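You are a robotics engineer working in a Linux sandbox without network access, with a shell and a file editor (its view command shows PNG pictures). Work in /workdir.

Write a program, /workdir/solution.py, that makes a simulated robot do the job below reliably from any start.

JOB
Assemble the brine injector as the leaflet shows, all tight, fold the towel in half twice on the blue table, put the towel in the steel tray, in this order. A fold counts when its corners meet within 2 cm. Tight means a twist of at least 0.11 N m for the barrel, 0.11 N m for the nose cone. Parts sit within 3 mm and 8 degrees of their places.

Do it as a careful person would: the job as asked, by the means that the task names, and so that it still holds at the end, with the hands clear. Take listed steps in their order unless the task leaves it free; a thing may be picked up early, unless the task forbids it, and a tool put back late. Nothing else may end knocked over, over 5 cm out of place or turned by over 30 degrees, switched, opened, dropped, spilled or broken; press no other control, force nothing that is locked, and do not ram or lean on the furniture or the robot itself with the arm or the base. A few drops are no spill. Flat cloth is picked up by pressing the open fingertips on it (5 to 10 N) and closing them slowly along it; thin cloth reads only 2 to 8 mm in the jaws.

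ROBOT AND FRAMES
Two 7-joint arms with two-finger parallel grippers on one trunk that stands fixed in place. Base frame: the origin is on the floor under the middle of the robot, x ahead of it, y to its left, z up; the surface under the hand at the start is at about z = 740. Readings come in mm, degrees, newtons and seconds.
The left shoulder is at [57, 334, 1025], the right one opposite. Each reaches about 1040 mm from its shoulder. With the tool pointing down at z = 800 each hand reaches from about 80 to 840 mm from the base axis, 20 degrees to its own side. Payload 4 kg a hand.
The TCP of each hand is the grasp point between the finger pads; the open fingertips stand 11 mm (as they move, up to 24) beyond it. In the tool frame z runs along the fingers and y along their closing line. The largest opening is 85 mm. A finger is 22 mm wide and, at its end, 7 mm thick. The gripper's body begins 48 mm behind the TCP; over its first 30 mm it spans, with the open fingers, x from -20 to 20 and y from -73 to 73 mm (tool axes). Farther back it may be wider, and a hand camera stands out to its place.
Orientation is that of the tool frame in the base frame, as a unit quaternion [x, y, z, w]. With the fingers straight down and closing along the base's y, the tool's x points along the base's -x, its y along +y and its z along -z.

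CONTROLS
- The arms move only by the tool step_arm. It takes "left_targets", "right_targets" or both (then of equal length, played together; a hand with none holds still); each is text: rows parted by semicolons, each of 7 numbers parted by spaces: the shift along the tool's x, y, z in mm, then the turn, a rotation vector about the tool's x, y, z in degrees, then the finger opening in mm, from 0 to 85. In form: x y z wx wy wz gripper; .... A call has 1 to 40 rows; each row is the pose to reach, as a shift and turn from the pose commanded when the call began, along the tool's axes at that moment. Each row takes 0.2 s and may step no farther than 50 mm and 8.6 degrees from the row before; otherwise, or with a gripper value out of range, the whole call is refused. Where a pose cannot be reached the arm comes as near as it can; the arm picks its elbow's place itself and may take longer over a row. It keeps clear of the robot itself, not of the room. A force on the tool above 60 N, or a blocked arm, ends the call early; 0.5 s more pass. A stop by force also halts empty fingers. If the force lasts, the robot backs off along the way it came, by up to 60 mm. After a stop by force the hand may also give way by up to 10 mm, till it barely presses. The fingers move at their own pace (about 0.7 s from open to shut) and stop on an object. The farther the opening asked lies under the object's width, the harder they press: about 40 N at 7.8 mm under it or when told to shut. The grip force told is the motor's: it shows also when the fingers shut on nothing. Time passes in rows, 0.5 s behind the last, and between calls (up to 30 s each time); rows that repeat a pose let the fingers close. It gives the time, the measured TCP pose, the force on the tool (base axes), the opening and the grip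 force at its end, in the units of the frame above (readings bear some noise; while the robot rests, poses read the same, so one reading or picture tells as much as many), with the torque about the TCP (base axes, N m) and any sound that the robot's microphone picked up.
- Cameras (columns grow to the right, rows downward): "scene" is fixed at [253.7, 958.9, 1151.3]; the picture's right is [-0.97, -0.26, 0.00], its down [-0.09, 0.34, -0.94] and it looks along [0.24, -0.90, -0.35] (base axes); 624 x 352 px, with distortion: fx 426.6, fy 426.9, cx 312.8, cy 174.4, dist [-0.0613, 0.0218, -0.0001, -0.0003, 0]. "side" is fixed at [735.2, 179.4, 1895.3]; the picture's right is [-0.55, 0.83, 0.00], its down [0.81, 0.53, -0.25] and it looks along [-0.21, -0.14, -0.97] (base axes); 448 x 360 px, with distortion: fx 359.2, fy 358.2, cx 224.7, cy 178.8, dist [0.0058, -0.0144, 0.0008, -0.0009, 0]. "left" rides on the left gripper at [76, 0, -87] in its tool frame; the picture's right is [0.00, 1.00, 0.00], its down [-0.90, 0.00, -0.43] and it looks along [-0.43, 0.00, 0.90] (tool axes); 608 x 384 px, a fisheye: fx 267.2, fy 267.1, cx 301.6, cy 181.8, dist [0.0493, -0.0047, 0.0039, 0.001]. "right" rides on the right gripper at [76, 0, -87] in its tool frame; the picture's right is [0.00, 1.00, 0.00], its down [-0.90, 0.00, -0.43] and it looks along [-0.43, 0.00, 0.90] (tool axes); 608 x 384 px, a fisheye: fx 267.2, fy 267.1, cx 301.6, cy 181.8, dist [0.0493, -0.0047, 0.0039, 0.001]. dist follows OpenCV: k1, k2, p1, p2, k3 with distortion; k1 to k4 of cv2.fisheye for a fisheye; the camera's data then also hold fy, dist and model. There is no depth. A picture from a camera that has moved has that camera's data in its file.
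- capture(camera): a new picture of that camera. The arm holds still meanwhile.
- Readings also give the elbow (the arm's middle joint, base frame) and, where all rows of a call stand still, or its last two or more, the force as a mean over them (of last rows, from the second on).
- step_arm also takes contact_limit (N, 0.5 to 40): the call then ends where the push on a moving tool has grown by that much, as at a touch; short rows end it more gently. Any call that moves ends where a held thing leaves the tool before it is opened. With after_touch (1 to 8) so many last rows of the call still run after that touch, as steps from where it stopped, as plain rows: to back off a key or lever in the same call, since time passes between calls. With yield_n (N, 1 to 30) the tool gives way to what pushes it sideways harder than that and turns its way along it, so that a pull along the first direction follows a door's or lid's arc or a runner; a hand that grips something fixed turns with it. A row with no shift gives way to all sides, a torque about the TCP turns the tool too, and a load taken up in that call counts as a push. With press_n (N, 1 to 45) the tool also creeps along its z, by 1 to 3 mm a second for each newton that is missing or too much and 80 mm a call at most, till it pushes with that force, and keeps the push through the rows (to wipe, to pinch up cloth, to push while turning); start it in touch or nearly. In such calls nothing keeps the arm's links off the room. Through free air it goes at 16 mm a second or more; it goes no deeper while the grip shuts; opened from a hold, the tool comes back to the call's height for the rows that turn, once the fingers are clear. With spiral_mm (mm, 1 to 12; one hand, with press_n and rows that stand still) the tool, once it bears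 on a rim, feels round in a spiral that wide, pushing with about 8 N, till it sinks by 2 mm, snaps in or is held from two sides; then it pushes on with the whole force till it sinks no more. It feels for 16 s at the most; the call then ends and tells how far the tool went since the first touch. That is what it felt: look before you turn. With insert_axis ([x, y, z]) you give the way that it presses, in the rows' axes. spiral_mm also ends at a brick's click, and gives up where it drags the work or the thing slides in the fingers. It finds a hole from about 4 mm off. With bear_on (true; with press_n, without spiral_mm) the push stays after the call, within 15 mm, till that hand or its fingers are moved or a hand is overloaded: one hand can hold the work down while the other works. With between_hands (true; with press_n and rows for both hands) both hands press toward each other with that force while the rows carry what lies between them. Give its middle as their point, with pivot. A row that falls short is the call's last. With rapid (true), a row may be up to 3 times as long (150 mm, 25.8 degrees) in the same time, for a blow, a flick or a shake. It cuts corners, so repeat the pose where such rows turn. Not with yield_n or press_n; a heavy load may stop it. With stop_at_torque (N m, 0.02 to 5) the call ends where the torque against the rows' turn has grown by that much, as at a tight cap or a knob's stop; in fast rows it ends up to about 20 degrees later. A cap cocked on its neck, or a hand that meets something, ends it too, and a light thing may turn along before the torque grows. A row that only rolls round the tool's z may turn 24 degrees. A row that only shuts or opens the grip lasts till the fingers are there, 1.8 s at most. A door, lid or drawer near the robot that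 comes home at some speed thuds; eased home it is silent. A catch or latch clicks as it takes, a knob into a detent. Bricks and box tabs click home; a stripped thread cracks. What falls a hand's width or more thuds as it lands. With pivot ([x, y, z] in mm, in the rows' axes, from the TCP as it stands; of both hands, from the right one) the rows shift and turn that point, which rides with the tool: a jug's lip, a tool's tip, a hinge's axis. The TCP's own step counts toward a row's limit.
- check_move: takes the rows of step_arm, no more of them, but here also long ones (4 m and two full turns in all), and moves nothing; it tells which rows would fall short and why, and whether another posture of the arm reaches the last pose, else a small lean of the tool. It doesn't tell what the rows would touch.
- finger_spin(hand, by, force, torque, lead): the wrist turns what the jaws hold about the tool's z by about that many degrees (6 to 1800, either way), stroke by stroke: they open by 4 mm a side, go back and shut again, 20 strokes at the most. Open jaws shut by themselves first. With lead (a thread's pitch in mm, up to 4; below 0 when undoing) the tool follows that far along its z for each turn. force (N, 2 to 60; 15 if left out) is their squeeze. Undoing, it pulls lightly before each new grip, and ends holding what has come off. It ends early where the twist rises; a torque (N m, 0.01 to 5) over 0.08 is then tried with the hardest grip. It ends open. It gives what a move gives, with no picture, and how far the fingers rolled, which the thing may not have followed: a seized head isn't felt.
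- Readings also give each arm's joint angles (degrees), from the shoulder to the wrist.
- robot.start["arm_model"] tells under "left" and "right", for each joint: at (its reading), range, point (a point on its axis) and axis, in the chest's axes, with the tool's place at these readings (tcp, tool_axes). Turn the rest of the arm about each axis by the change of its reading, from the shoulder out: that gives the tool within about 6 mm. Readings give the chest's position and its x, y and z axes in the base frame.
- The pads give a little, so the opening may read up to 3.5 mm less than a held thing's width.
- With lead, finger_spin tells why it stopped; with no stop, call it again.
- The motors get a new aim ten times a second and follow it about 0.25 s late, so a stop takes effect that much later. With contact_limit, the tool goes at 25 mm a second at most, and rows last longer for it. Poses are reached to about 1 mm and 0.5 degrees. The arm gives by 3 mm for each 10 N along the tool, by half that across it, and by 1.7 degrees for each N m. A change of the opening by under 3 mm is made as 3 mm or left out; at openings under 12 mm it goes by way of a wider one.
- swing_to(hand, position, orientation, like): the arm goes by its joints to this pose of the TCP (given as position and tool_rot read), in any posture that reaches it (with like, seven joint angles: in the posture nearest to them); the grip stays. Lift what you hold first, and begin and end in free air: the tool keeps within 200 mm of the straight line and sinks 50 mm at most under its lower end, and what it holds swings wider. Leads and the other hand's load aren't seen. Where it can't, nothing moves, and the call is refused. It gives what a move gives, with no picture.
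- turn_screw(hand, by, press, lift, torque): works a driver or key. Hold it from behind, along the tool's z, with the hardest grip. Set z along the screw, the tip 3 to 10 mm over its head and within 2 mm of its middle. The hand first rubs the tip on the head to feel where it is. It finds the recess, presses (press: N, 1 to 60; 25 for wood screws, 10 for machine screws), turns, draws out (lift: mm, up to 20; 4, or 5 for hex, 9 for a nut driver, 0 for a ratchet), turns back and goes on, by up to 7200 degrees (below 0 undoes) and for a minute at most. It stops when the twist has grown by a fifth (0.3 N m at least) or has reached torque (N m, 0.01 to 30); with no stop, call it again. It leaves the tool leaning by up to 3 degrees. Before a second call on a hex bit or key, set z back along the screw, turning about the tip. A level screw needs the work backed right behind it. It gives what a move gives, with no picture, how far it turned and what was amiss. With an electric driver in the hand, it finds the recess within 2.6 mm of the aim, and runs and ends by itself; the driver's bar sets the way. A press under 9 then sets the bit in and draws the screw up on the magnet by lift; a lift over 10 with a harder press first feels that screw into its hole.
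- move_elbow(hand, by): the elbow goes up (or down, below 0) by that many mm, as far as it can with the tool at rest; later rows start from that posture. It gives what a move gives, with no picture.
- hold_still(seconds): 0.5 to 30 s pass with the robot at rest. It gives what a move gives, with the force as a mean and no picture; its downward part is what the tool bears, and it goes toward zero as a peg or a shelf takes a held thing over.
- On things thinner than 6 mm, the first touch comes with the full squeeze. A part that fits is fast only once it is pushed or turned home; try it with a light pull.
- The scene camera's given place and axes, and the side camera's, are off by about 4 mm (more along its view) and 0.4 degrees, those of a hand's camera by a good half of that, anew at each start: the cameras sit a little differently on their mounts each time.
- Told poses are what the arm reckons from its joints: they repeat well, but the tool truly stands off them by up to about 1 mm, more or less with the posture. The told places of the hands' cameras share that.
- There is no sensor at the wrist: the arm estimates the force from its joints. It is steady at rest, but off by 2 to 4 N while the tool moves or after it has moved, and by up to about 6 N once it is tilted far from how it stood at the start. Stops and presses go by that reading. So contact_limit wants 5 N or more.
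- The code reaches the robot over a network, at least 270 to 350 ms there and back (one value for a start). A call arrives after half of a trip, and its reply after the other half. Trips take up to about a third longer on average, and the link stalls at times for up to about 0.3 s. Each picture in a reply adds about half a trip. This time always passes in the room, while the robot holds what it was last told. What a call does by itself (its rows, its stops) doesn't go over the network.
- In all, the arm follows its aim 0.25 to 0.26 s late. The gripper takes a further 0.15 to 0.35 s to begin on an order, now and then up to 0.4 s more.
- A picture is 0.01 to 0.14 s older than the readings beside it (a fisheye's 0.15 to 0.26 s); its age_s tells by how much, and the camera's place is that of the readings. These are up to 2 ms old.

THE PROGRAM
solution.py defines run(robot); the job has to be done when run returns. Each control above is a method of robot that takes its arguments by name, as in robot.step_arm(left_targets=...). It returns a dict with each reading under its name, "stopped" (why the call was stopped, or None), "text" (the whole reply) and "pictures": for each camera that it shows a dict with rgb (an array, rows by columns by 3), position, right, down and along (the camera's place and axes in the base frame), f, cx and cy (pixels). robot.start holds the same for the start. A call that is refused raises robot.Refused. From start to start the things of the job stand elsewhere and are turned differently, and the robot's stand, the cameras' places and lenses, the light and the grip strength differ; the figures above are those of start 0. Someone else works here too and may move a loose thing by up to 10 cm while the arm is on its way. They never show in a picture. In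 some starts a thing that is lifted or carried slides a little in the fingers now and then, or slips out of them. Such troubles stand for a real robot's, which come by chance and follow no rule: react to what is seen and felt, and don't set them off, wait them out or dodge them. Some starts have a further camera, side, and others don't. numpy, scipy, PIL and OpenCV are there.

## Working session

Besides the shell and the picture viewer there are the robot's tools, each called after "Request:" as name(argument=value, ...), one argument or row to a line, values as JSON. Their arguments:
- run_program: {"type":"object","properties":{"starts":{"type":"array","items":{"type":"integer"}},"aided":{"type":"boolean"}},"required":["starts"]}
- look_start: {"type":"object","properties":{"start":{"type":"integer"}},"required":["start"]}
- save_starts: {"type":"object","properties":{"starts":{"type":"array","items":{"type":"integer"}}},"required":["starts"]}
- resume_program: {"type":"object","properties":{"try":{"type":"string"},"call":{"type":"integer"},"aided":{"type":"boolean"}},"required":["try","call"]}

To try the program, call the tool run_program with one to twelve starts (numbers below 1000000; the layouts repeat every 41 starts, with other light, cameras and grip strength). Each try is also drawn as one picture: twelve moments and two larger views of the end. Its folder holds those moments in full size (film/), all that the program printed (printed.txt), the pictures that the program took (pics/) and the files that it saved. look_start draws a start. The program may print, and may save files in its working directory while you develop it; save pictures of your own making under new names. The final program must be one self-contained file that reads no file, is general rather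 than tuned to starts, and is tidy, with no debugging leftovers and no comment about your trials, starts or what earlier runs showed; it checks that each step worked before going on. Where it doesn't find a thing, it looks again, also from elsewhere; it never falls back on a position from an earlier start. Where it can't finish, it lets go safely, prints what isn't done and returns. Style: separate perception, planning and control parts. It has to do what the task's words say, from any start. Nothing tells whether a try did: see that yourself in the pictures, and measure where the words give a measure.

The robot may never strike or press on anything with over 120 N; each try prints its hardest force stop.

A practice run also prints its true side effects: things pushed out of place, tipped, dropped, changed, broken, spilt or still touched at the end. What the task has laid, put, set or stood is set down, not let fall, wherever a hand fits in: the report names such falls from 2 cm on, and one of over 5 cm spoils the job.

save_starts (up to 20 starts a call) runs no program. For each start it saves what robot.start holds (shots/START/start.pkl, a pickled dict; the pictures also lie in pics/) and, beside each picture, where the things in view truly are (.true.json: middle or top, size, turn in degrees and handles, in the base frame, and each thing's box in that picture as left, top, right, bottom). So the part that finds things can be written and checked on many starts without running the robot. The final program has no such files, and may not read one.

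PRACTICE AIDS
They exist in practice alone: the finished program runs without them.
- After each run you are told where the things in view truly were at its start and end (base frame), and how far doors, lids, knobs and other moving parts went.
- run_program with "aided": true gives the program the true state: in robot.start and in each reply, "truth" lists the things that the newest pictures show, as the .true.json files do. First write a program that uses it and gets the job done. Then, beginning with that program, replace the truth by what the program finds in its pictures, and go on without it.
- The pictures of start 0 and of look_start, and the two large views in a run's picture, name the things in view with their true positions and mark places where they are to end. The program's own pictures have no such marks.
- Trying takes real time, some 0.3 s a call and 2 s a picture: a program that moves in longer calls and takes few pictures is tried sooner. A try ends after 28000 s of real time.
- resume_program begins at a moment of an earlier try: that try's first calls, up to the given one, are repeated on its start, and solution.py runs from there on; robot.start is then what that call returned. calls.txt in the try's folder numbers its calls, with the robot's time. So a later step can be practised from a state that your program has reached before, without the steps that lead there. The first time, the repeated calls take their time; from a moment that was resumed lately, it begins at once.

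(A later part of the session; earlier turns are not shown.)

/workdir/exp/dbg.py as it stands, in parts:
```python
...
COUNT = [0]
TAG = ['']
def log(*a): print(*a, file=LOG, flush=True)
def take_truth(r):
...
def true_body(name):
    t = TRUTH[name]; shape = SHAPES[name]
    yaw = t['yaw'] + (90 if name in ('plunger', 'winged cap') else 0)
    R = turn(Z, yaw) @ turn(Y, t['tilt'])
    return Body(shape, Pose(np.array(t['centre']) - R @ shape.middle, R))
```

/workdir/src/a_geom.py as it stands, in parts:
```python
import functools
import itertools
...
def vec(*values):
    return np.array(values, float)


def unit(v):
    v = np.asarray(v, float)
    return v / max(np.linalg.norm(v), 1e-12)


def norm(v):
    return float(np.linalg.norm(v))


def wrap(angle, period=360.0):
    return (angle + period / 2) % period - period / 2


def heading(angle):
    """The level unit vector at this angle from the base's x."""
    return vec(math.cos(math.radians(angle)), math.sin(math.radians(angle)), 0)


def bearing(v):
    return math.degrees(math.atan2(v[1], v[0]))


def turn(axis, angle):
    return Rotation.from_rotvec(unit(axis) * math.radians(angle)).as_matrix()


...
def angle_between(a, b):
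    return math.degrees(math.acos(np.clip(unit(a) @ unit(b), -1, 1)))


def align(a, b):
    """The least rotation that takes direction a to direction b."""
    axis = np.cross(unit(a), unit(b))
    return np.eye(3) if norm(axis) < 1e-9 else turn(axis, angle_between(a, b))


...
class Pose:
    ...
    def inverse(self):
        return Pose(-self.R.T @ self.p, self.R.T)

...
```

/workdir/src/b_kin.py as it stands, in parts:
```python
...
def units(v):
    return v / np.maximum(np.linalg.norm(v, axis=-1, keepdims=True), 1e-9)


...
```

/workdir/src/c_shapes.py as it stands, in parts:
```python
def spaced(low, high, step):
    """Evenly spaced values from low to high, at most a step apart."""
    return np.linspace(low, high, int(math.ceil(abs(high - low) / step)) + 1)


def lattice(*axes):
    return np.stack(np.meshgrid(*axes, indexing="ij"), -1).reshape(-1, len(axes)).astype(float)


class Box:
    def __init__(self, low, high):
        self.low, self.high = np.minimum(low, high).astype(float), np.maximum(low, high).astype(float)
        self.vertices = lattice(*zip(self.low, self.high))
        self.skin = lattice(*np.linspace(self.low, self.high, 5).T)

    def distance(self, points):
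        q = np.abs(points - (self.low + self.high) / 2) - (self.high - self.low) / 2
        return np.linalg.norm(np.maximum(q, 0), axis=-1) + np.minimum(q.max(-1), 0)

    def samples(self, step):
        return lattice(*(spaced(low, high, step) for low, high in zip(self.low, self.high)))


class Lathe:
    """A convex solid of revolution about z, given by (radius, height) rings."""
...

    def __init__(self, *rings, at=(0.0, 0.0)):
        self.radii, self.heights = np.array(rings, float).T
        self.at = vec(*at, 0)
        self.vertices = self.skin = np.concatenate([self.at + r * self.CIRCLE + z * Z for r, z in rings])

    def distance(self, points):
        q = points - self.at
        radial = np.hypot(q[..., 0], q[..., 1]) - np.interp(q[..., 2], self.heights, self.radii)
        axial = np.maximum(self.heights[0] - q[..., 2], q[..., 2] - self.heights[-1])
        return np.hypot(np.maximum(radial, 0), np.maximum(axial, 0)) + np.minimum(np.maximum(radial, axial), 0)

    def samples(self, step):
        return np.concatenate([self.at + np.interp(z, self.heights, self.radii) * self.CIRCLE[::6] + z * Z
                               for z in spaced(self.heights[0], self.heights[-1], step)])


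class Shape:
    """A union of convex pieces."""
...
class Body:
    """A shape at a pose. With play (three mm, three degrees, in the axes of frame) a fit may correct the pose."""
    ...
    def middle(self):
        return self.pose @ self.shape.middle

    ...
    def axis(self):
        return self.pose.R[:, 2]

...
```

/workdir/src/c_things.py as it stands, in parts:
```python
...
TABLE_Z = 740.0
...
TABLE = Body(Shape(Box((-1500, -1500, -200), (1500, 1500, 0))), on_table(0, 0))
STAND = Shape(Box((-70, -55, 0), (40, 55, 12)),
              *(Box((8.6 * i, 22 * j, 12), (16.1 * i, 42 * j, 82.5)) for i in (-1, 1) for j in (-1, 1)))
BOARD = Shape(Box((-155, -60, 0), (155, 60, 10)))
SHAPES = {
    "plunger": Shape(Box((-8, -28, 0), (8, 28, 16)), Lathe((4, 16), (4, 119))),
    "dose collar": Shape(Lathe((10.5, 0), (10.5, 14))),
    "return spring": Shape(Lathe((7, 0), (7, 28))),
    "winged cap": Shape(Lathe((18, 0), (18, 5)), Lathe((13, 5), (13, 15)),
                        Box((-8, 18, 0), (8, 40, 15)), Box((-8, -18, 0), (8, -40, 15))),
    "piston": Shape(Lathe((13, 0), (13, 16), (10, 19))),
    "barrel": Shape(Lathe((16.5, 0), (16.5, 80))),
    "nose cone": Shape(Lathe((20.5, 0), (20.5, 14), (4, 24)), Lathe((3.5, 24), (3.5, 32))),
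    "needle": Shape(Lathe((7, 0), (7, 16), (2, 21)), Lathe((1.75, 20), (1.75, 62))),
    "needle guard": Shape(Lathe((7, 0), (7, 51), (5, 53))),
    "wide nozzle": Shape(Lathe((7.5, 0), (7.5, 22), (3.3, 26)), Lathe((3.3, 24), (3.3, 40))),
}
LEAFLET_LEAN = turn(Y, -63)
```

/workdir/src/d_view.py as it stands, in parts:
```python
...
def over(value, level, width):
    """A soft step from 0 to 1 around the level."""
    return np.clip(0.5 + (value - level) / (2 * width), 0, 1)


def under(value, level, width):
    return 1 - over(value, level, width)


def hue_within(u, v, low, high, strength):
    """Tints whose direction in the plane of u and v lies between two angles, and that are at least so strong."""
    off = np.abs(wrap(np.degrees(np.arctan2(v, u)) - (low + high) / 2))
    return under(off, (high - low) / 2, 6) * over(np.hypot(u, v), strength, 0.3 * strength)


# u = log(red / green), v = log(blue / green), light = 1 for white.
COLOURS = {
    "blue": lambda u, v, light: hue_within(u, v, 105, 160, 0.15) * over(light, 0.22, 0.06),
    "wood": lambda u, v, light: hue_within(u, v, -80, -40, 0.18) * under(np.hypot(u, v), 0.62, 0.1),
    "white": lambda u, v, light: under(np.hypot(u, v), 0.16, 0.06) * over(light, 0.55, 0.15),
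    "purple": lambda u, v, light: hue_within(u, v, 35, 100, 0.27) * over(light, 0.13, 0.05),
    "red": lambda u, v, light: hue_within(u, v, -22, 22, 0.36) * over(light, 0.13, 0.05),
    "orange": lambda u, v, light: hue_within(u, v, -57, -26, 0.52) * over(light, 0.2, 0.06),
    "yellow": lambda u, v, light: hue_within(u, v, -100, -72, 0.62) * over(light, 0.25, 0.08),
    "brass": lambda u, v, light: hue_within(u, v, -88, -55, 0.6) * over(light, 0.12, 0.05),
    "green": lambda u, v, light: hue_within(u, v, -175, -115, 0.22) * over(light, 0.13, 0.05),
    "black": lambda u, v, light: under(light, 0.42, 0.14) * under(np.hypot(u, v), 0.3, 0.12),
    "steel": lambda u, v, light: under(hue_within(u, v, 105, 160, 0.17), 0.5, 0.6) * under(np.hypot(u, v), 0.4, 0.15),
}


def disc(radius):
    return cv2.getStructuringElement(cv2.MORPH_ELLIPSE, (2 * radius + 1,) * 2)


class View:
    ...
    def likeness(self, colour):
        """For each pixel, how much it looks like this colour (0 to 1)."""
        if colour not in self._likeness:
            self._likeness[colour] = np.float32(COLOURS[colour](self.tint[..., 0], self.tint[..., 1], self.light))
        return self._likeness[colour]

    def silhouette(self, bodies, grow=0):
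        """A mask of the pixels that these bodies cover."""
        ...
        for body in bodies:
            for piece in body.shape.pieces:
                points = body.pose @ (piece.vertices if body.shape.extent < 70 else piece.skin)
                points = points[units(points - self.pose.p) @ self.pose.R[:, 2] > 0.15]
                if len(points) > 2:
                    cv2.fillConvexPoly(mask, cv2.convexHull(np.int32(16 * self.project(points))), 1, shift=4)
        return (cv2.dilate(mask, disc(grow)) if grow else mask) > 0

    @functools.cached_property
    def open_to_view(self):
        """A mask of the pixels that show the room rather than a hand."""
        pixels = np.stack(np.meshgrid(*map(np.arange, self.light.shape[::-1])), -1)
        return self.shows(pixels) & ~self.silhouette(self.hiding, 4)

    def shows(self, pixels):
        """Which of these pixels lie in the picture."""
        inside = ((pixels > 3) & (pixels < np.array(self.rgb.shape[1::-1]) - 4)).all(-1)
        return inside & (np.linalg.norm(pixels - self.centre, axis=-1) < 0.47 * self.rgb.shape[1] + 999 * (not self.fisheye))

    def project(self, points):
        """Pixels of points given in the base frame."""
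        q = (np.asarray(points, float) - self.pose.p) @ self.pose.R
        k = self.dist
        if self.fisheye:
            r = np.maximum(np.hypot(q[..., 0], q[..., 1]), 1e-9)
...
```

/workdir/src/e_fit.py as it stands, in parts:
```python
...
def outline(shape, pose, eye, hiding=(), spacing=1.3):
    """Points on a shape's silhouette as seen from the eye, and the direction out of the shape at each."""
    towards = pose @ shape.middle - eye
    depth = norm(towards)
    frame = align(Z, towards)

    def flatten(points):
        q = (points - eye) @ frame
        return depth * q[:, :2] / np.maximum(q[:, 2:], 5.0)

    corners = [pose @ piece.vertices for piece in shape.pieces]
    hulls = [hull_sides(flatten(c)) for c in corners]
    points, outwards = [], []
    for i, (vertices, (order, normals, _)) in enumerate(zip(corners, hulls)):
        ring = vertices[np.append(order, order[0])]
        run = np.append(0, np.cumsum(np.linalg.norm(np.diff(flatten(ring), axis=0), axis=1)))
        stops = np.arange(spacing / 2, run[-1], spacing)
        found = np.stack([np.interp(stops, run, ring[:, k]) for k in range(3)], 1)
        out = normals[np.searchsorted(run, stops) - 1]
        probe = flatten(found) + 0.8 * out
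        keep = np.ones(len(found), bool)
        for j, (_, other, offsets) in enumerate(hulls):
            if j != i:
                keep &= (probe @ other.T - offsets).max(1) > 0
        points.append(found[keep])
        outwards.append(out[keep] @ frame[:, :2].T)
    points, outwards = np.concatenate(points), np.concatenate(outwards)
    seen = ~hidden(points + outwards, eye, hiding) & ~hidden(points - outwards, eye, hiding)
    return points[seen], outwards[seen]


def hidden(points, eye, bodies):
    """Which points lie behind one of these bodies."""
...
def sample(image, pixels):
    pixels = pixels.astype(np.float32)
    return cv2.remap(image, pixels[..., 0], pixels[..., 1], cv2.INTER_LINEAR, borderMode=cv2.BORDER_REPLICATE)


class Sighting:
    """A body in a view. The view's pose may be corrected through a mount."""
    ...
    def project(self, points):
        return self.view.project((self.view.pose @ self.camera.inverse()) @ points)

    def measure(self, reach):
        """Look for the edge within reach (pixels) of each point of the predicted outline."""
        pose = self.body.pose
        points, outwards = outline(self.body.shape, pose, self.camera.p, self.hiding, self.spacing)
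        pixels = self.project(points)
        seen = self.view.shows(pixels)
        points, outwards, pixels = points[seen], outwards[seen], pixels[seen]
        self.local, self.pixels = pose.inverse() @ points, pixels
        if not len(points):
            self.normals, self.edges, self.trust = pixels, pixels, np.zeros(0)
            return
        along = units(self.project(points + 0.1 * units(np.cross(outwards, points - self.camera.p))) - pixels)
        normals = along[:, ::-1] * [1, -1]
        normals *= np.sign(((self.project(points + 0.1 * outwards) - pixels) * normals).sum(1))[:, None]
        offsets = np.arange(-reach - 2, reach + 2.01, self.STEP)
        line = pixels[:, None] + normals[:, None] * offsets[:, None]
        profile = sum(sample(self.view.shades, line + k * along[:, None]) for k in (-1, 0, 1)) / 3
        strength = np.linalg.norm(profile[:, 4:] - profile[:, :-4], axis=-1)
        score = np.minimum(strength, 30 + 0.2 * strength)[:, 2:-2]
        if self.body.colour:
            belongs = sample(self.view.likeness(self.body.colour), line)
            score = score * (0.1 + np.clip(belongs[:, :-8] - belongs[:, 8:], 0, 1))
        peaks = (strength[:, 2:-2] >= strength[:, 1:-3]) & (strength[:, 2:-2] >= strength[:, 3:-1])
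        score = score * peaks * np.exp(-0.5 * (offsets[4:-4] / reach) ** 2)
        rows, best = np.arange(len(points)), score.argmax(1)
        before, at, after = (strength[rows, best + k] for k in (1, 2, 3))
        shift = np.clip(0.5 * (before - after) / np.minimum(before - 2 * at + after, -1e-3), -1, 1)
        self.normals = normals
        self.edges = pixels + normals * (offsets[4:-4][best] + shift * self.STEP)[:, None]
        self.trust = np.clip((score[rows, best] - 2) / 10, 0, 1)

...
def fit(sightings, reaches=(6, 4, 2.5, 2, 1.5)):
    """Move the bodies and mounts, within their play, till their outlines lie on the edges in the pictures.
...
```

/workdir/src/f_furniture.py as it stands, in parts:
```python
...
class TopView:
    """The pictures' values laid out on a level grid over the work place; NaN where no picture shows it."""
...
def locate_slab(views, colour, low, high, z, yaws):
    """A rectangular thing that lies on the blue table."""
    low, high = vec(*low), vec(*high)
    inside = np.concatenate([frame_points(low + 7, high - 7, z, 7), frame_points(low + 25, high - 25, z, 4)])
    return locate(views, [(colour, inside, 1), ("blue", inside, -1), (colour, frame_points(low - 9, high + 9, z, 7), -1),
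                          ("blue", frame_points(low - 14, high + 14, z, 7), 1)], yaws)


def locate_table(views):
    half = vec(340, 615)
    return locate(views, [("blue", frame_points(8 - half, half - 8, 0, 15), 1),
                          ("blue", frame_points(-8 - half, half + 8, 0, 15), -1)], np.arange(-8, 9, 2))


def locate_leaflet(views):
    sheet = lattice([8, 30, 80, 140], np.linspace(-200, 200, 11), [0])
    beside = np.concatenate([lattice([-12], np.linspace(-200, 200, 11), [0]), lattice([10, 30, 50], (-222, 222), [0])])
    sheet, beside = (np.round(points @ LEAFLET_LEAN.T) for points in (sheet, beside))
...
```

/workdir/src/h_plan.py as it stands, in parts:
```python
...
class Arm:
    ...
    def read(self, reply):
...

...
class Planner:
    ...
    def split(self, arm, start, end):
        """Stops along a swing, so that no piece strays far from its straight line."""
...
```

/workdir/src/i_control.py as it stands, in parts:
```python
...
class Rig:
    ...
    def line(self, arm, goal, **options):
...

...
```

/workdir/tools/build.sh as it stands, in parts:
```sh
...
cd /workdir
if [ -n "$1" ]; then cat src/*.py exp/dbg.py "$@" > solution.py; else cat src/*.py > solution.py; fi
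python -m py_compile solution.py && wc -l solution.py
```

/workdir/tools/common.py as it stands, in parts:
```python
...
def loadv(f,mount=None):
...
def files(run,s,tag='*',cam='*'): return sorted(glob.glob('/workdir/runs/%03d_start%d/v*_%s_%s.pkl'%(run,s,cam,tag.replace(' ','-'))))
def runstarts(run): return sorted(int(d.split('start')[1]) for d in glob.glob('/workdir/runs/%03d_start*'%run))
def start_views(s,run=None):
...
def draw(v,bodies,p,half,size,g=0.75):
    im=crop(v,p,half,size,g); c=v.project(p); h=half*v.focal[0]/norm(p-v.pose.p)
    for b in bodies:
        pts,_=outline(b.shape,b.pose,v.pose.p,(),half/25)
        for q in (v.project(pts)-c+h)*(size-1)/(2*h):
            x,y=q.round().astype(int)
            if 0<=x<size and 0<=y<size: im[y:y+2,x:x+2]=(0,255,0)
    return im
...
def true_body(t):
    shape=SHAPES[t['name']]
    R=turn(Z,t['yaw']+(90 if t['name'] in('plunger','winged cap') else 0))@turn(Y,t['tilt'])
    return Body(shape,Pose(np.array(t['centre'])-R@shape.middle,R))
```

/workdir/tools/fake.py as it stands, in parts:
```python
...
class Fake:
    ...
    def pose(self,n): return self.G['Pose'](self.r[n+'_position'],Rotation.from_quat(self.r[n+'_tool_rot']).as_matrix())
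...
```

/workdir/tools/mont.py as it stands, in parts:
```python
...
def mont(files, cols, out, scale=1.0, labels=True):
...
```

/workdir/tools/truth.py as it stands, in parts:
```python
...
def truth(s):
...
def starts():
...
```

```bash
cd /workdir && python - <<'E'
s=open('src/d_view.py').read()
a=s.index('COLOURS = {'); b=s.index('}\n',a)+2
s=s[:a]+'''COLOURS = {
    "blue": lambda u, v, light: hue_within(u, v, 105, 160, 0.15) * over(light, 0.22, 0.06),
    "wood": lambda u, v, light: hue_within(u, v, -80, -35, 0.14) * under(np.hypot(u, v), 0.52, 0.1),
    "white": lambda u, v, light: under(np.hypot(u, v), 0.15, 0.06) * over(light, 0.55, 0.15),
    "purple": lambda u, v, light: hue_within(u, v, 30, 100, 0.3) * over(light, 0.11, 0.05),
    "red": lambda u, v, light: hue_within(u, v, -22, 24, 0.36) * over(light, 0.12, 0.05),
    "orange": lambda u, v, light: hue_within(u, v, -59, -26, 0.52) * over(light, 0.2, 0.06),
    "yellow": lambda u, v, light: hue_within(u, v, -102, -69, 0.56) * over(light, 0.22, 0.08),
    "brass": lambda u, v, light: hue_within(u, v, -90, -58, 0.56) * over(light, 0.12, 0.05),
    "green": lambda u, v, light: hue_within(u, v, -178, -108, 0.22) * over(light, 0.13, 0.05),
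    "black": lambda u, v, light: under(light, 0.46, 0.1) * under(np.hypot(u, v), 0.18, 0.06),
    "steel": lambda u, v, light: under(np.hypot(u, v), 0.16, 0.06) * over(light, 0.25, 0.15),
}
'''+s[b:]
s=s.replace('''    def shows(self, pixels):''','''    @functools.cached_property
    def edges(self):
        """How plain an edge is (0 to 1) at each pixel, for six directions across it."""
        dx, dy = (cv2.Sobel(self.shades, cv2.CV_32F, *order, ksize=3) / 4 for order in ((1, 0), (0, 1)))
        slopes = [np.linalg.norm(c * dx + s * dy, axis=-1) for c, s, _ in np.float32([heading(a) for a in range(0, 180, 30)])]
        return np.array([cv2.GaussianBlur(np.clip((slopes[i] - 0.7 * slopes[i - 3] - 3) / 12, 0, 1), (0, 0), 0.9)
                         for i in range(6)])

    def shows(self, pixels):''')
open('src/d_view.py','w').write(s)

s=open('src/c_things.py').read()
a=s.index('BOARD = Shape')
s=s[:a]+'''BOARD = Shape(Box((-155, -60, 0), (155, 60, 10)))
TRAY = Shape(Box((-127, -107, 0), (127, 107, 25)))
LEAFLET_LEAN = turn(Y, -63)
LEAFLET = Shape(Box((0, -212, -4), (298, 212, 2)))


@dataclasses.dataclass(eq=False)
class Part:
    name: str
    colour: str
    pieces: tuple
    bore: float = 0.0  # radius of a blind hole in the lower end
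    either_way_up: bool = False
    wings: bool = False  # it has a side, along its y, that has to line up with the forks

    def __post_init__(self):
        self.shape = Shape(*self.pieces)

    def at(self, pose, play=(0,) * 6, frame=None):
        return Body(self.shape, pose, play, frame, self.colour)


PLUNGER = Part("plunger", "black", (Box((-8, -28, 0), (8, 28, 14)), Lathe((4, 14), (4, 119), colour="steel")), wings=True)
COLLAR = Part("dose collar", "purple", (Lathe((10.5, 0), (10.5, 14)),), either_way_up=True)
SPRING = Part("return spring", "steel", (Lathe((6.8, 0), (6.8, 28)),), either_way_up=True)
CAP = Part("winged cap", "red", (Lathe((18, 0), (18, 6)), Lathe((12.5, 6), (12.5, 15)),
                                 Box((-8, 17, 0), (8, 40, 14)), Box((-8, -17, 0), (8, -40, 14))), wings=True)
PISTON = Part("piston", "yellow", (Lathe((13, 0), (13, 16), (10.3, 19)),), bore=4)
BARREL = Part("barrel", "steel", (Lathe((16.5, 0), (16.5, 80)),), either_way_up=True)
CONE = Part("nose cone", "green", (Lathe((20.5, 0), (20.5, 14), (4.5, 24)), Lathe((3.5, 24), (3.5, 32))))
NEEDLE = Part("needle", "brass", (Lathe((7, 0), (7, 16), (3, 20)), Lathe((1.7, 20), (1.7, 62), colour="steel")))
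GUARD = Part("needle guard", "orange", (Lathe((7, 0), (7, 51), (5, 53)),), bore=4)
NOZZLE = Part("wide nozzle", "black", (Lathe((7.5, 0), (7.5, 21)), Lathe((3.25, 21), (3.25, 40))))
PARTS = (PLUNGER, COLLAR, SPRING, CAP, PISTON, BARREL, CONE, NEEDLE, GUARD, NOZZLE)
'''
open('src/c_things.py','w').write(s)
s=open('src/c_shapes.py').read()
s=s.replace('''class Box:
    def __init__(self, low, high):''','''class Box:
    colour = None

    def __init__(self, low, high):''')
s=s.replace('''    def __init__(self, *rings, at=(0.0, 0.0)):
''','''    def __init__(self, *rings, at=(0.0, 0.0), colour=None):
        self.colour = colour
''')
open('src/c_shapes.py','w').write(s)
s=open('src/e_fit.py').read()
s=s.replace('''    """Points on a shape's silhouette as seen from the eye, and the direction out of the shape at each."""''','''    """Points on a shape's silhouette as seen from the eye, the direction out of the shape at each, and whose piece."""''')
s=s.replace("    points, outwards = [], []\n","    points, outwards, owners = [], [], []\n")
s=s.replace("        outwards.append(out[keep] @ frame[:, :2].T)\n    points, outwards = np.concatenate(points), np.concatenate(outwards)\n","        outwards.append(out[keep] @ frame[:, :2].T)\n        owners.append(np.full(keep.sum(), i))\n    points, outwards, owners = map(np.concatenate, (points, outwards, owners))\n")
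s=s.replace("    return points[seen], outwards[seen]\n","    return points[seen], outwards[seen], owners[seen]\n")
s=s.replace("points, outwards = outline(self.body.shape","points, outwards, owners = outline(self.body.shape")
s=s.replace("points, outwards, pixels = points[seen], outwards[seen], pixels[seen]","points, outwards, owners, pixels = points[seen], outwards[seen], owners[seen], pixels[seen]")
s=s.replace('''        if self.body.colour:
            belongs = sample(self.view.likeness(self.body.colour), line)
            score = score * (0.1 + np.clip(belongs[:, :-8] - belongs[:, 8:], 0, 1))
''','''        for i, piece in enumerate(self.body.shape.pieces):
            colour = piece.colour or self.body.colour
            if colour and (owners == i).any():
                belongs = sample(self.view.likeness(colour), line[owners == i])
                score[owners == i] *= (0.3 if colour in GREYS else 0.1) + np.clip(belongs[:, :-8] - belongs[:, 8:], 0, 1)
''')
open('src/e_fit.py','w').write(s)
s=open('src/d_view.py').read()
s=s.replace('''

def disc(radius):''','''GREYS = ("white", "black", "steel")


def disc(radius):''')
open('src/d_view.py','w').write(s)
s=open('tools/common.py').read()
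s=s.replace("pts,_=outline(","pts,_,_=outline(").replace("shape=SHAPES[t['name']]","shape=PART[t['name']].shape").replace("return Body(shape,Pose(np.array(t['centre'])-R@shape.middle,R))","return PART[t['name']].at(Pose(np.array(t['centre'])-R@shape.middle,R))")
s+="PART={p.name:p for p in PARTS}\n"
open('tools/common.py','w').write(s)
s=open('exp/dbg.py').read()
s=s.replace("shape = SHAPES[name]","shape = PART[name].shape").replace("return Body(shape, Pose(","return PART[name].at(Pose(").replace("TAG = ['']","TAG = ['']\nPART = {p.name: p for p in PARTS}")
open('exp/dbg.py','w').write(s)
E
sed -i 's/^import functools$/import dataclasses\nimport functools/' src/a_geom.py
cat >> src/f_furniture.py <<'E'


def refine(body, views, play, hiding=(), reaches=(7, 5, 3, 2)):
    """The body moved on to its outline in the pictures, and how well they bear it out."""
    body = body.at(body.pose, play)
    support = fit([Sighting(view, body, hiding=[*view.hiding, *hiding], spacing=max(1.3, body.shape.extent / 30))
                   for view in views], reaches)
    return body.at(body.pose), support


def find_stand(views, hiding=()):
    plate, score = locate_slab(views, "white", (-55, -55), (55, 55), 12, np.arange(-45, 45, 9))
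    options = [Body(STAND, plate @ Pose(np.zeros(3), turn(Z, yaw)) @ Pose(15 * X), colour="white") for yaw in (0, 90, 180, 270)]
    return max((refine(body, views, (8, 8, 0, 0, 0, 5), hiding) for body in options), key=lambda found: found[1])[0], score


def find_furniture(views):
    """The large things by name, each with the score of its match."""
    table, score = locate_table(views)
    found = {"table top": (refine(Body(TABLE_TOP, table, colour="blue"), views, (15, 15, 0, 0, 0, 2))[0], score)}
    board, score = locate_slab(views, "wood", (-155, -60), (155, 60), 10, np.arange(-90, 90, 5))
    found["board"] = refine(Body(BOARD, board, colour="wood"), views, (8, 8, 0, 0, 0, 3))[0], score
    tray, score = locate_slab(views, "white", (-127, -107), (127, 107), 20, np.arange(-90, 90, 6))
    found["tray"] = refine(Body(TRAY, tray, colour="steel"), views, (8, 8, 0, 0, 0, 3))[0], score
    leaflet, score = locate_leaflet([view.without(found["tray"][0]) for view in views])
    found["leaflet"] = Body(LEAFLET, leaflet @ Pose(np.zeros(3), LEAFLET_LEAN)), score
    found["stand"] = find_stand([view.without(found["tray"][0], found["leaflet"][0]) for view in views])
    return found
E
python - <<'E'
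s=open('/workdir/src/d_view.py').read()
s=s.replace('''    @functools.cached_property
    def open_to_view(self):''','''    def without(self, *bodies):
        """This view with whatever these bodies cover left out."""
        view = copy.copy(self)
        view.hiding, view.open_to_view = [*self.hiding, *bodies], self.open_to_view & ~self.silhouette(bodies, 3)
        return view

    @functools.cached_property
    def open_to_view(self):''')
open('/workdir/src/d_view.py','w').write(s)
s=open('/workdir/src/c_things.py').read()
s=s.replace("STAND = Shape(","TABLE_TOP = Shape(Box((-340, -615, -1), (340, 615, 0)))\nSTAND = Shape(")
open('/workdir/src/c_things.py','w').write(s)
E
sed -i 's/^import dataclasses$/import copy\nimport dataclasses/' src/a_geom.py
cat > tmp/t2.py <<'E'
import sys; sys.path.insert(0,'tools')
from common import *
C=pickle.load(open('tmp/cal.pkl','rb')); MM=pickle.load(open('tmp/mounts5.pkl','rb')); F={}
np.set_printoptions(precision=1)
for s in runstarts(5):
    rig,V=start_views(s,5)
    for v,n in zip(V,('left','right')): v.pose=v.pose@Pose(MM[s][n])
    V+=[loadv(files(5,s,'over',n)[0],Pose(MM[s][n])) for n in('left','right')]
    T=dict(truth(s)); [T.update(v.truth) for v in V[2:]]
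    t=time.time(); f=find_furniture(V); out='%2d'%s
    for n,tn in(('table top','blue table'),('board','drying board'),('tray','tray'),('leaflet','leaflet')):
        b,sc=f[n]; tr=T[tn]; out+=' | %s %.2f %s %.1f'%(n[:5],sc,b.middle[:2]-np.array(tr.get('centre',tr.get('top'))[:2]),wrap(bearing(b.pose.R[:,1])-tr['yaw'],180))
    b,sc=f['stand']; print(out,'| st %.2f'%sc,b.pose.p-C[s][2],'%.1f'%bearing(b.pose.R[:,0]),'%.1fs'%(time.time()-t))
    F[s]={n:(b.pose.p,b.pose.R) for n,(b,sc) in f.items()}
pickle.dump(F,open('tmp/furn5.pkl','wb'))
E
python tmp/t2.py
```

```text
 0 | table 0.53 [-10.1  13.1] -0.3 | board 0.96 [1.2 2.1] -0.1 | tray 0.90 [ 3.1 -1.1] -0.8 | leafl 0.96 [-26.1  -8.1] 1.0 | st 0.92 [ 1.5 -4.3 -0. ] 0.0 5.5s
 2 | table 0.62 [-10.4   7.8] -0.0 | board 0.92 [-0.3 -0.3] 0.2 | tray 0.95 [ 3.3 -4.6] -0.0 | leafl 0.96 [-28.8   2.9] 0.0 | st 0.86 [ 1.  -1.1 -0.1] -0.3 5.7s
 3 | table 0.53 [-11.5  10.2] 0.3 | board 0.88 [ 0.5 -1.4] -0.6 | tray 0.94 [ 0.6 -2.3] 0.7 | leafl 0.97 [-29.2   3. ] -0.5 | st 0.94 [-0.3 -3.   0.3] -0.4 5.5s
 4 | table 0.47 [-9.2  7.5] 0.2 | board 0.91 [ 0.1 -0.9] 0.1 | tray 0.95 [ 0.7 -4.2] 0.5 | leafl 0.92 [-27.2  12.3] -0.5 | st 0.85 [-0.3  0.3  0.1] 0.2 5.4s
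 5 | table 0.50 [-6.9  8. ] -0.3 | board 0.93 [-0.8 -0.8] -0.1 | tray 0.92 [2.7 0.6] 0.2 | leafl 0.96 [-27.9  -8.5] 0.5 | st 0.92 [ 0.3 -0.7 -0.1] -0.2 5.4s
 7 | table 0.50 [-11.2   9.5] -0.1 | board 0.93 [-0.9  1.1] -0.4 | tray 0.96 [ 1.1 -5.5] -0.3 | leafl 0.94 [-28.7   9.9] 0.0 | st 0.96 [-0.5 -0.4 -0.1] -0.2 5.5s
 9 | table 0.54 [-10.4  12.1] 0.0 | board 0.95 [-0.1  2.6] -0.5 | tray 0.92 [-0.7 -6.1] -0.5 | leafl 0.95 [-27.6   5.6] 0.0 | st 0.88 [-1.8  1.5 -0.2] -0.2 5.4s
10 | table 0.55 [-9.6 10.1] -0.3 | board 0.87 [0.3 1.2] 0.0 | tray 0.94 [-2.1 -4.7] 0.0 | leafl 0.96 [-30.5   2. ] 0.5 | st 0.92 [-0.3  0.5  0.1] 0.3 5.1s
12 | table 0.31 [ 6.3 -5.9] -0.1 | board 0.83 [1.4 1.4] -0.3 | tray 0.58 [-0.2 -4.8] -0.7 | leafl 0.93 [-28.8   5.2] 0.0 | st 0.93 [0.5 0.1 0.1] 0.1 5.2s
14 | table 0.53 [-9.9 11.2] -0.1 | board 0.94 [2.1 1.6] -0.1 | tray 0.93 [1.2 0. ] 0.1 | leafl 0.93 [-25.2  12.2] -0.5 | st 0.77 [0.9 1.4 0.1] 0.0 5.1s
16 | table 0.50 [-9.8  8.6] -0.1 | board 0.85 [0.3 0.4] 0.0 | tray 0.95 [-0.6  0.7] -0.5 | leafl 0.96 [-27.6   7.1] 0.5 | st 0.94 [ 0.2 -0.3  0.1] -0.2 5.3s
19 | table 0.58 [-10.7   9.5] -0.2 | board 0.93 [ 1.1 -0. ] -0.5 | tray 0.96 [0.9 2.2] 0.0 | leafl 0.95 [-25.7 -10.4] 0.0 | st 0.89 [ 0.1 -0.6  0.1] -0.6 5.1s
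```

```bash
cd /workdir && sed -i 's/half = vec(340, 615)/half = vec(350, 625)/' src/f_furniture.py && sed -i 's/Box((-340, -615, -1), (340, 615, 0))/Box((-350, -625, -1), (350, 625, 0))/' src/c_things.py && python tmp/t2.py | cut -c1-32 | tr '\n' ' '
cat > src/g_parts.py <<'E'


# ---------------------------------------------------------------------------
# Perception: the parts
# ---------------------------------------------------------------------------

class Evidence:
    """What one view says for and against a part at each pixel, given the other things that are known."""

    def __init__(self, view, part, things):
        self.view, self.part = view, part
        others = {name: body for name, body in things.items() if name not in ("table", "table top", "board", part.name)}
        self.hiding = [*view.hiding, *others.values()]
        covered = view.silhouette(others.values(), 1) | ~view.open_to_view
        self.regions = {}
        for colour in {piece.colour or part.colour for piece in part.pieces}:
            region = 2 * view.likeness(colour) - 1
            doubtful = covered | ~view.silhouette([things["table top"]]) if colour in GREYS else covered & (region < 0)
            if colour == "black" and "stand" in others:
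                doubtful &= ~(view.silhouette([others["stand"]]) & (region > 0) & view.open_to_view)
            self.regions[colour] = np.where(doubtful, np.float32(-0.1), region)
        self.edges = view.edges * view.open_to_view

    def scores(self, R, middles):
        """How well the part, turned as R, fits with its middle at each of these nearby points."""
        shape, view, centre = self.part.shape, self.view, middles.mean(0)
        pose = Pose(centre - R @ shape.middle, R)
        points, outwards, owners = outline(shape, pose, view.pose.p, spacing=shape.extent / 8)
        rim = view.project(points)
        normals = units(view.project(points + outwards) - rim)
        shifts = (view.project(middles) - view.project(centre))[:, None]
        height, width = view.light.shape

        def cells(pixels):
            moved = np.rint(pixels + shifts).astype(int)
            return np.clip(moved[..., 1], 0, height - 1), np.clip(moved[..., 0], 0, width - 1)

        directions = np.rint(np.degrees(np.arctan2(normals[:, 1], normals[:, 0])) / 30).astype(int) % 6
        total = self.edges[(directions, *cells(rim))].sum(1)
        for i, piece in enumerate(shape.pieces):
            region, own = self.regions[piece.colour or self.part.colour], owners == i
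            core = (rim[own] + view.project(pose @ piece.vertices.mean(0))) / 2
            total += (region[cells(rim[own] - 1.6 * normals[own])] + region[cells(core)]).sum(1) / 2
            total -= np.maximum(region[cells(rim[own] + 2.2 * normals[own])], 0).sum(1)
        return total / (2 * max(len(rim), 1))

    def ends_agree(self, body):
        """Above zero where a part with a blind hole shows a dark end and a full end where it should."""
        agreement = 0.0
        for end, side in ((0, -1), (body.shape.height, 1)):
            spots = body.pose @ (end * Z + 0.45 * self.part.bore * Lathe.CIRCLE[::6])
            facing = side * body.axis @ unit(self.view.pose.p - spots[0])
            if self.part.bore and facing > 0.2 and not hidden(spots, self.view.pose.p, self.hiding).any():
                pixels = self.view.project(np.stack([spots, body.pose @ body.shape.samples(30)[:8]]))
                own = self.view.light[self.view.silhouette([body])]
                brightness = sample(self.view.light, pixels)[0].mean() / np.percentile(own, 60) if len(own) else 0.7
                agreement += side * np.clip((brightness - 0.68) / 0.2, -1, 1) * min(facing / 0.4, 1)
        return agreement


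def lies_of(part):
    """The ways in which a part may be turned where it rests, each with how unusual that is."""
    length = part.shape.extent
    lies = []
    for tilt in (0, 25, 50, 75, 90, 105, 130, 155, 180)[:5 if part.either_way_up else 9]:
        if (part.wings and tilt not in (0, 90, 180)) or (length > 20 and part is not CONE and tilt in (25, 50, 130, 155)):
            continue
        step = 360 if tilt in (0, 180) and not part.wings else 12 if length > 25 and tilt in (0, 90, 180) else 30
        span = 180 if (part.wings and tilt != 90) or (part.either_way_up and tilt == 90) else 360
        lies += [(turn(Z, yaw) @ turn(Y, tilt), 0.03 * (tilt % 90 > 0) + 0.02 * (tilt > 110)) for yaw in range(0, span, step)]
    return lies


def level_under(point, things):
    """The height of what a thing at this point rests on."""
    tops = [things[name].pose.p[2] + things[name].shape.pieces[0].high[2] for name in ("board", "stand") if name in things
            and things[name].shape.pieces[0].distance(things[name].pose.inverse() @ vec(*point[:2], TABLE_Z + 5)) < 0]
    return max(tops, default=TABLE_Z)


def resting(part, middle, R, level):
    """The pose of a part turned as R, its middle over a point, its lowest point on a level."""
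    lowest = ((part.shape.vertices - part.shape.middle) @ R[2]).min()
    return Pose(vec(*middle[:2], level - lowest) - R @ part.shape.middle, R)


def recognise(part, views, spot, things, reach):
    """The part as it best fits the pictures within reach of a spot, and its score."""
    views = [view for view in views if sample(np.float32(view.open_to_view), view.project(spot[None, None]))[0, 0] > 0.5]
    views = sorted(views, key=lambda view: norm(view.pose.p - spot))[:3]
    if not views:
        return None, 0.0
    evidence = [Evidence(view, part, things) for view in views]
    fixed = [things[name] for name in ("table", "board", "stand") if name in things]
    offsets = lattice(*[spaced(-reach, reach, max(2, reach / 11))] * 2, (0, 11))
    guesses = []
    for R, oddness in lies_of(part):
        middles = resting(part, spot, R, TABLE_Z) @ part.shape.middle + offsets
        scores = np.mean([e.scores(R, middles) for e in evidence], axis=0) - oddness
        guesses.append((scores.max(), Pose(middles[scores.argmax()] - R @ part.shape.middle, R)))
    guesses.sort(key=lambda guess: -guess[0])

    def judged(pose, play):
        body = part.at(pose, play)
        support = fit([Sighting(e.view, body, hiding=e.hiding, spacing=max(1.0, part.shape.extent / 22)) for e in evidence],
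                      (5, 3, 2, 1.5))
        score = np.mean([e.scores(body.pose.R, body.middle[None])[0] + 0.06 * e.ends_agree(body) for e in evidence])
        gap = min(thing.distance(body.pose @ part.shape.samples(6)).min() for thing in fixed)
        return 0.6 * score + 0.4 * support - 0.03 * max(abs(gap) - 2, 0), part.at(body.pose)

    results, tried = [], []
    for rough, pose in guesses:
        if len(tried) == 4 or rough < guesses[0][0] - 0.15:
            break
        if any(angle_between(pose.R[:, 2], other.R[:, 2]) < 40 for other in tried):
            continue
        tried.append(pose)
        score, body = judged(pose, (5, 5, 4, 12, 12, 12))
        results.append((score - 0.025, body))
        tilt = angle_between(body.axis, Z)
        if abs(wrap(tilt, 90)) < 15:
            upright = round(tilt / 90) != 1
            R = align(body.axis, Z * np.sign(body.axis[2]) if upright else body.axis * [1, 1, 0]) @ body.pose.R
            results.append(judged(resting(part, body.middle, R, level_under(body.middle, things)), (5, 5, 0.3, 0, 0, 12)))
    score, body = max(results, key=lambda result: result[0])
    return body, score


def likely_spots(part, views, things, count=4):
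    """Places on the table where the pictures show the part's colour."""
    evidence = {id(view): Evidence(view, part, things).regions[part.colour] for view in views}
    top = TopView(views, lambda view: evidence[id(view)], TABLE_Z + 14, step=3.0)
    girth = np.ptp(part.pieces[0].vertices, axis=0).min()
    shown = np.maximum(np.nan_to_num(top.values), 0) * (things["table top"].distance(top.points) < 25)
    strength = ndimage.gaussian_filter(shown, girth / 8)
    spots = []
    while len(spots) < count and strength.max() > 0.15:
        peak = top.points[np.unravel_index(strength.argmax(), strength.shape)]
        near = np.linalg.norm(top.points - peak, axis=-1) < 1.4 * part.shape.extent + 8
        spots.append(np.average(top.points[near], axis=0, weights=strength[near] ** 2 + 1e-9))
        strength[near] = 0
    return spots


def search(part, views, things):
    """The best match for the part anywhere on the table, and its score."""
    spots = likely_spots(part, views, things)
    if part.colour == "steel" and "stand" in things:
        spots += [things["stand"].pose @ vec(x, y, 20) for x in (-45, 5) for y in (-30, 30)]
    best = None, 0.0
    for spot in spots:
        best = max(best, recognise(part, views, spot, things, 14 + 0.4 * part.shape.extent), key=lambda found: found[1])
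        if best[1] > 0.62:
            break
    return best
E
cat > tmp/t3.py <<'E'
import sys; sys.path.insert(0,'tools')
from common import *
MM=pickle.load(open('tmp/mounts5.pkl','rb')); F=pickle.load(open('tmp/furn5.pkl','rb'))
np.set_printoptions(precision=1)
SH={'table top':TABLE_TOP,'board':BOARD,'tray':TRAY,'leaflet':LEAFLET,'stand':STAND}
def furniture(s): return {'table':TABLE,**{n:Body(SH[n],Pose(*F[s][n])) for n in SH}}
def err(b,t,part):
    if b is None: return 99,99,'none'
    tb=true_body(t); d=b.middle-tb.middle; tilt=angle_between(b.axis,Z)
    a=abs(tilt-t['tilt']) if not part.either_way_up else min(abs(tilt-t['tilt']),abs(180-tilt-t['tilt']))
    y=wrap(bearing(b.pose.R[:,1])-t['yaw'],180) if part.wings else wrap(bearing(b.axis)-t['yaw']) if t['tilt']>60 else 0
    return norm(d),a,'%s t%.0f/%d y%.0f'%(d,tilt,t['tilt'],y)
if __name__=='__main__':
  ORDER=[CAP,CONE,PISTON,COLLAR,GUARD,NEEDLE,PLUNGER,NOZZLE,BARREL,SPRING]; R={}
  for s in map(int,sys.argv[1:]):
    V=[loadv(f,Pose(MM[s]['left'])) for f in files(5,s,'survey')+files(5,s,'over','left')]
    T=dict(truth(s)); [T.update(v.truth) for v in V]
    things=furniture(s); t0=time.time(); out='%2d'%s
    for p in ORDER:
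        b,sc=search(p,V,things); e=err(b,T[p.name],p)
        if b is not None: things[p.name]=b
        out+=' %s %.2f'%(p.name.split()[-1][:4],sc)+(' [%s]'%e[2] if e[0]>4 or e[1]>12 else '')
    print(out,'%.0fs'%(time.time()-t0),flush=True)
    pickle.dump({n:(b.pose.p,b.pose.R) for n,b in things.items()},open('tmp/things5_%d.pkl'%s,'wb'))
E
cat > tools/par.sh <<'E'
#!/bin/bash
# par.sh script starts... : run on two cores
S=$1; shift; export OMP_NUM_THREADS=1 OPENBLAS_NUM_THREADS=1
printf '%s\n' "$@" | xargs -P2 -n1 python $S
E
chmod +x tools/par.sh; tools/par.sh tmp/t3.py 0 2 3 4 5 7 9 10 12 14 16 19
```

```text
 0 | table 0.75 [-0.2  2.3] -0.2  2 | table 0.77 [-0.5 -2.2] -0.0  3 | table 0.73 [-0.1  1.2] -0.1  4 | table 0.69 [ 0.3 -2.7] 0.1   5 | table 0.61 [-1.8 -1.8] -0.3  7 | table 0.70 [-3.1  0.1] -0.1  9 | table 0.73 [-0.4  1.8] 0.0  10 | table 0.74 [ 1.  -0.2] -0.1 12 | table 0.56 [-4.9  3.6] -0.2 14 | table 0.69 [0.3 1.9] -0.2 | 16 | table 0.71 [-0.2 -0.5] -0.2 19 | table 0.75 [-1.5 -0.6] -0.0  0 cap 0.76 cone 0.91 pist 0.92 coll 0.89 guar 0.92 need 0.58 plun 0.48 nozz 0.85 barr 0.59 spri 0.65 [[ -19.3 -632.2   -7.2] t82/0 y0] 15s
 2 cap 0.81 cone 0.90 pist 0.83 [[ 0.6 -0.6  3.7] t149/0 y0] coll 0.91 guar 0.84 need 0.65 plun 0.53 nozz 0.75 barr 0.53 spri 0.84 [[-239.9 -392.9   -3.6] t73/0 y0] 17s
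 3 cap 0.82 cone 0.93 pist 0.90 coll 0.94 guar 0.82 need 0.51 plun 0.48 nozz 0.81 barr 0.57 spri 0.64 [[ 108.2 -346.    -7.2] t90/0 y0] 16s
 4 cap 0.80 cone 0.94 pist 0.95 coll 0.88 guar 0.92 need 0.65 plun 0.50 nozz 0.75 barr 0.35 [[ -72.  -233.4  -11.6] t90/90 y27] spri 0.80 [[ 138.4 -182.    -7.2] t90/0 y0] 19s
 5 cap 0.86 cone 0.88 pist 0.84 [[ 2.  -1.6  3.4] t7/0 y0] coll 0.87 guar 0.85 need 0.41 [[215.6 -12.6 -10. ] t180/0 y0] plun 0.49 nozz 0.68 barr 0.53 [[ 195.8 -595.9    0.5] t90/90 y-54] spri 0.67 [[ -65.2 -678.4   -7.2] t90/0 y0] 15s
 7 cap 0.82 cone 0.89 pist 0.93 coll 0.95 guar 0.93 need 0.71 plun 0.56 nozz 0.68 barr 0.46 spri 0.77 [[ 100.6 -394.1  -17.1] t90/0 y0] 17s
 9 cap 0.83 cone 0.79 [[-0.2  2.7  3.4] t34/23 y0] pist 0.84 [[ 0.1 -0.5  0.5] t180/0 y0] coll 0.84 guar 0.83 [[-0.2  2.   4.9] t86/89 y-87] need 0.58 plun 0.58 nozz 0.70 barr 0.55 spri 0.72 [[-252.9 -560.6   -7.2] t90/0 y0] 16s
10 cap 0.82 cone 0.90 pist 0.77 [[-0.5  0.9  4. ] t90/0 y0] coll 0.89 guar 0.68 need 0.60 plun 0.47 nozz 0.76 barr 0.61 spri 0.65 [[ -72.7 -613.2   -7.2] t90/0 y0] 16s
12 cap 0.74 cone 0.79 pist 0.94 [[ 1.3 -0.   4.3] t8/0 y0] coll 0.88 guar 0.74 need 0.57 plun 0.47 nozz 0.83 barr 0.64 spri 0.80 [[ 14.5 -69.4  -7.2] t90/0 y0] 14s
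14 cap 0.83 cone 0.30 [[ 449.5 -195.2    4.5] t90/0 y0] pist 0.85 [[4.  1.4 4. ] t90/0 y0] coll 0.77 [[ 0.1  4.3 -5.8] t24/0 y0] guar 0.88 need 0.41 [[-129.3 -106.2  -10. ] t180/0 y0] plun 0.55 nozz 0.79 barr 0.47 [[  -6.7 -311.7  -11.5] t90/95 y35] spri 0.79 [[ -19.8 -607.9   -0.2] t49/0 y0] 8s
16 cap 0.74 cone 0.83 pist 0.98 coll 0.89 guar 0.84 need 0.48 [[142.7 -13.9 -10. ] t0/0 y0] plun 0.56 nozz 0.62 barr 0.68 spri 0.64 [[-100.9 -451.8    9.2] t34/90 y-63] 10s
19 cap 0.88 cone 0.87 pist 0.85 coll 0.92 guar 0.84 need 0.60 plun 0.58 nozz 0.70 barr 0.68 spri 0.72 [[   3.  -485.    -4.1] t46/0 y0] 13s
```

```bash
cd /workdir && python -c "
import sys; sys.path.insert(0,'tools')
from common import *
ims=[loadv(f).rgb[:,:,::-1] for s in (14,5) for f in files(5,s,'survey')]
print([len(files(5,s,'survey')) for s in runstarts(5)])
mont(ims,3,'tmp/a.png')
"; head -16 runs/005_start14/log.txt | cut -c1-120
```

```text
[3, 3, 3, 3, 3, 3, 3, 3, 3, 3, 3, 3]
  #1 swing_to t=8.3 l [ 594.6  255.1 1064.8] F[-0.9 -0.1  2.3] w85.2   dq 2
  #2 v001_left_over.pkl
  #3 swing_to t=19.2 r [ 594.6 -244.6 1065.2] F[-0.1 -0.8  0. ] w85.2   dq 1
  #4 v002_right_over.pkl
leaf [688.7  -9.3 740. ] -21.0 0.9362251396829718
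  #5 swing_to t=24.2 r [ 499.3 -400.5  999.9] F[ 0.6 -0.8 -0.1] w85.2   dq 1
  #6 swing_to t=25.8 l [595.4 298.9 940.5] F[-0.6  0.1  1. ] w85.2   dq 2
  #7 v003_left_survey.pkl
  #8 swing_to t=28.4 l [445.5 298.6 941.3] F[ 0.7 -0.1  0.2] w85.2   dq 1
  #9 v004_left_survey.pkl
  #10 swing_to t=30.8 l [339.2 285.5 946.7] F[ 0.5  1.8 -0.2] w85.2   dq 5
  #11 v005_left_survey.pkl
  #12 swing_to t=34.4 l [581.5 186.1 891.3] F[0.  0.5 0.6] w85.2   dq 1
  #13 v006_left_stand.pkl
  #14 swing_to t=37.3 l [530.2 173.5 910.5] F[0.1 0.3 1. ] w85.2   dq 2
  #15 v007_left_stand.pkl
```

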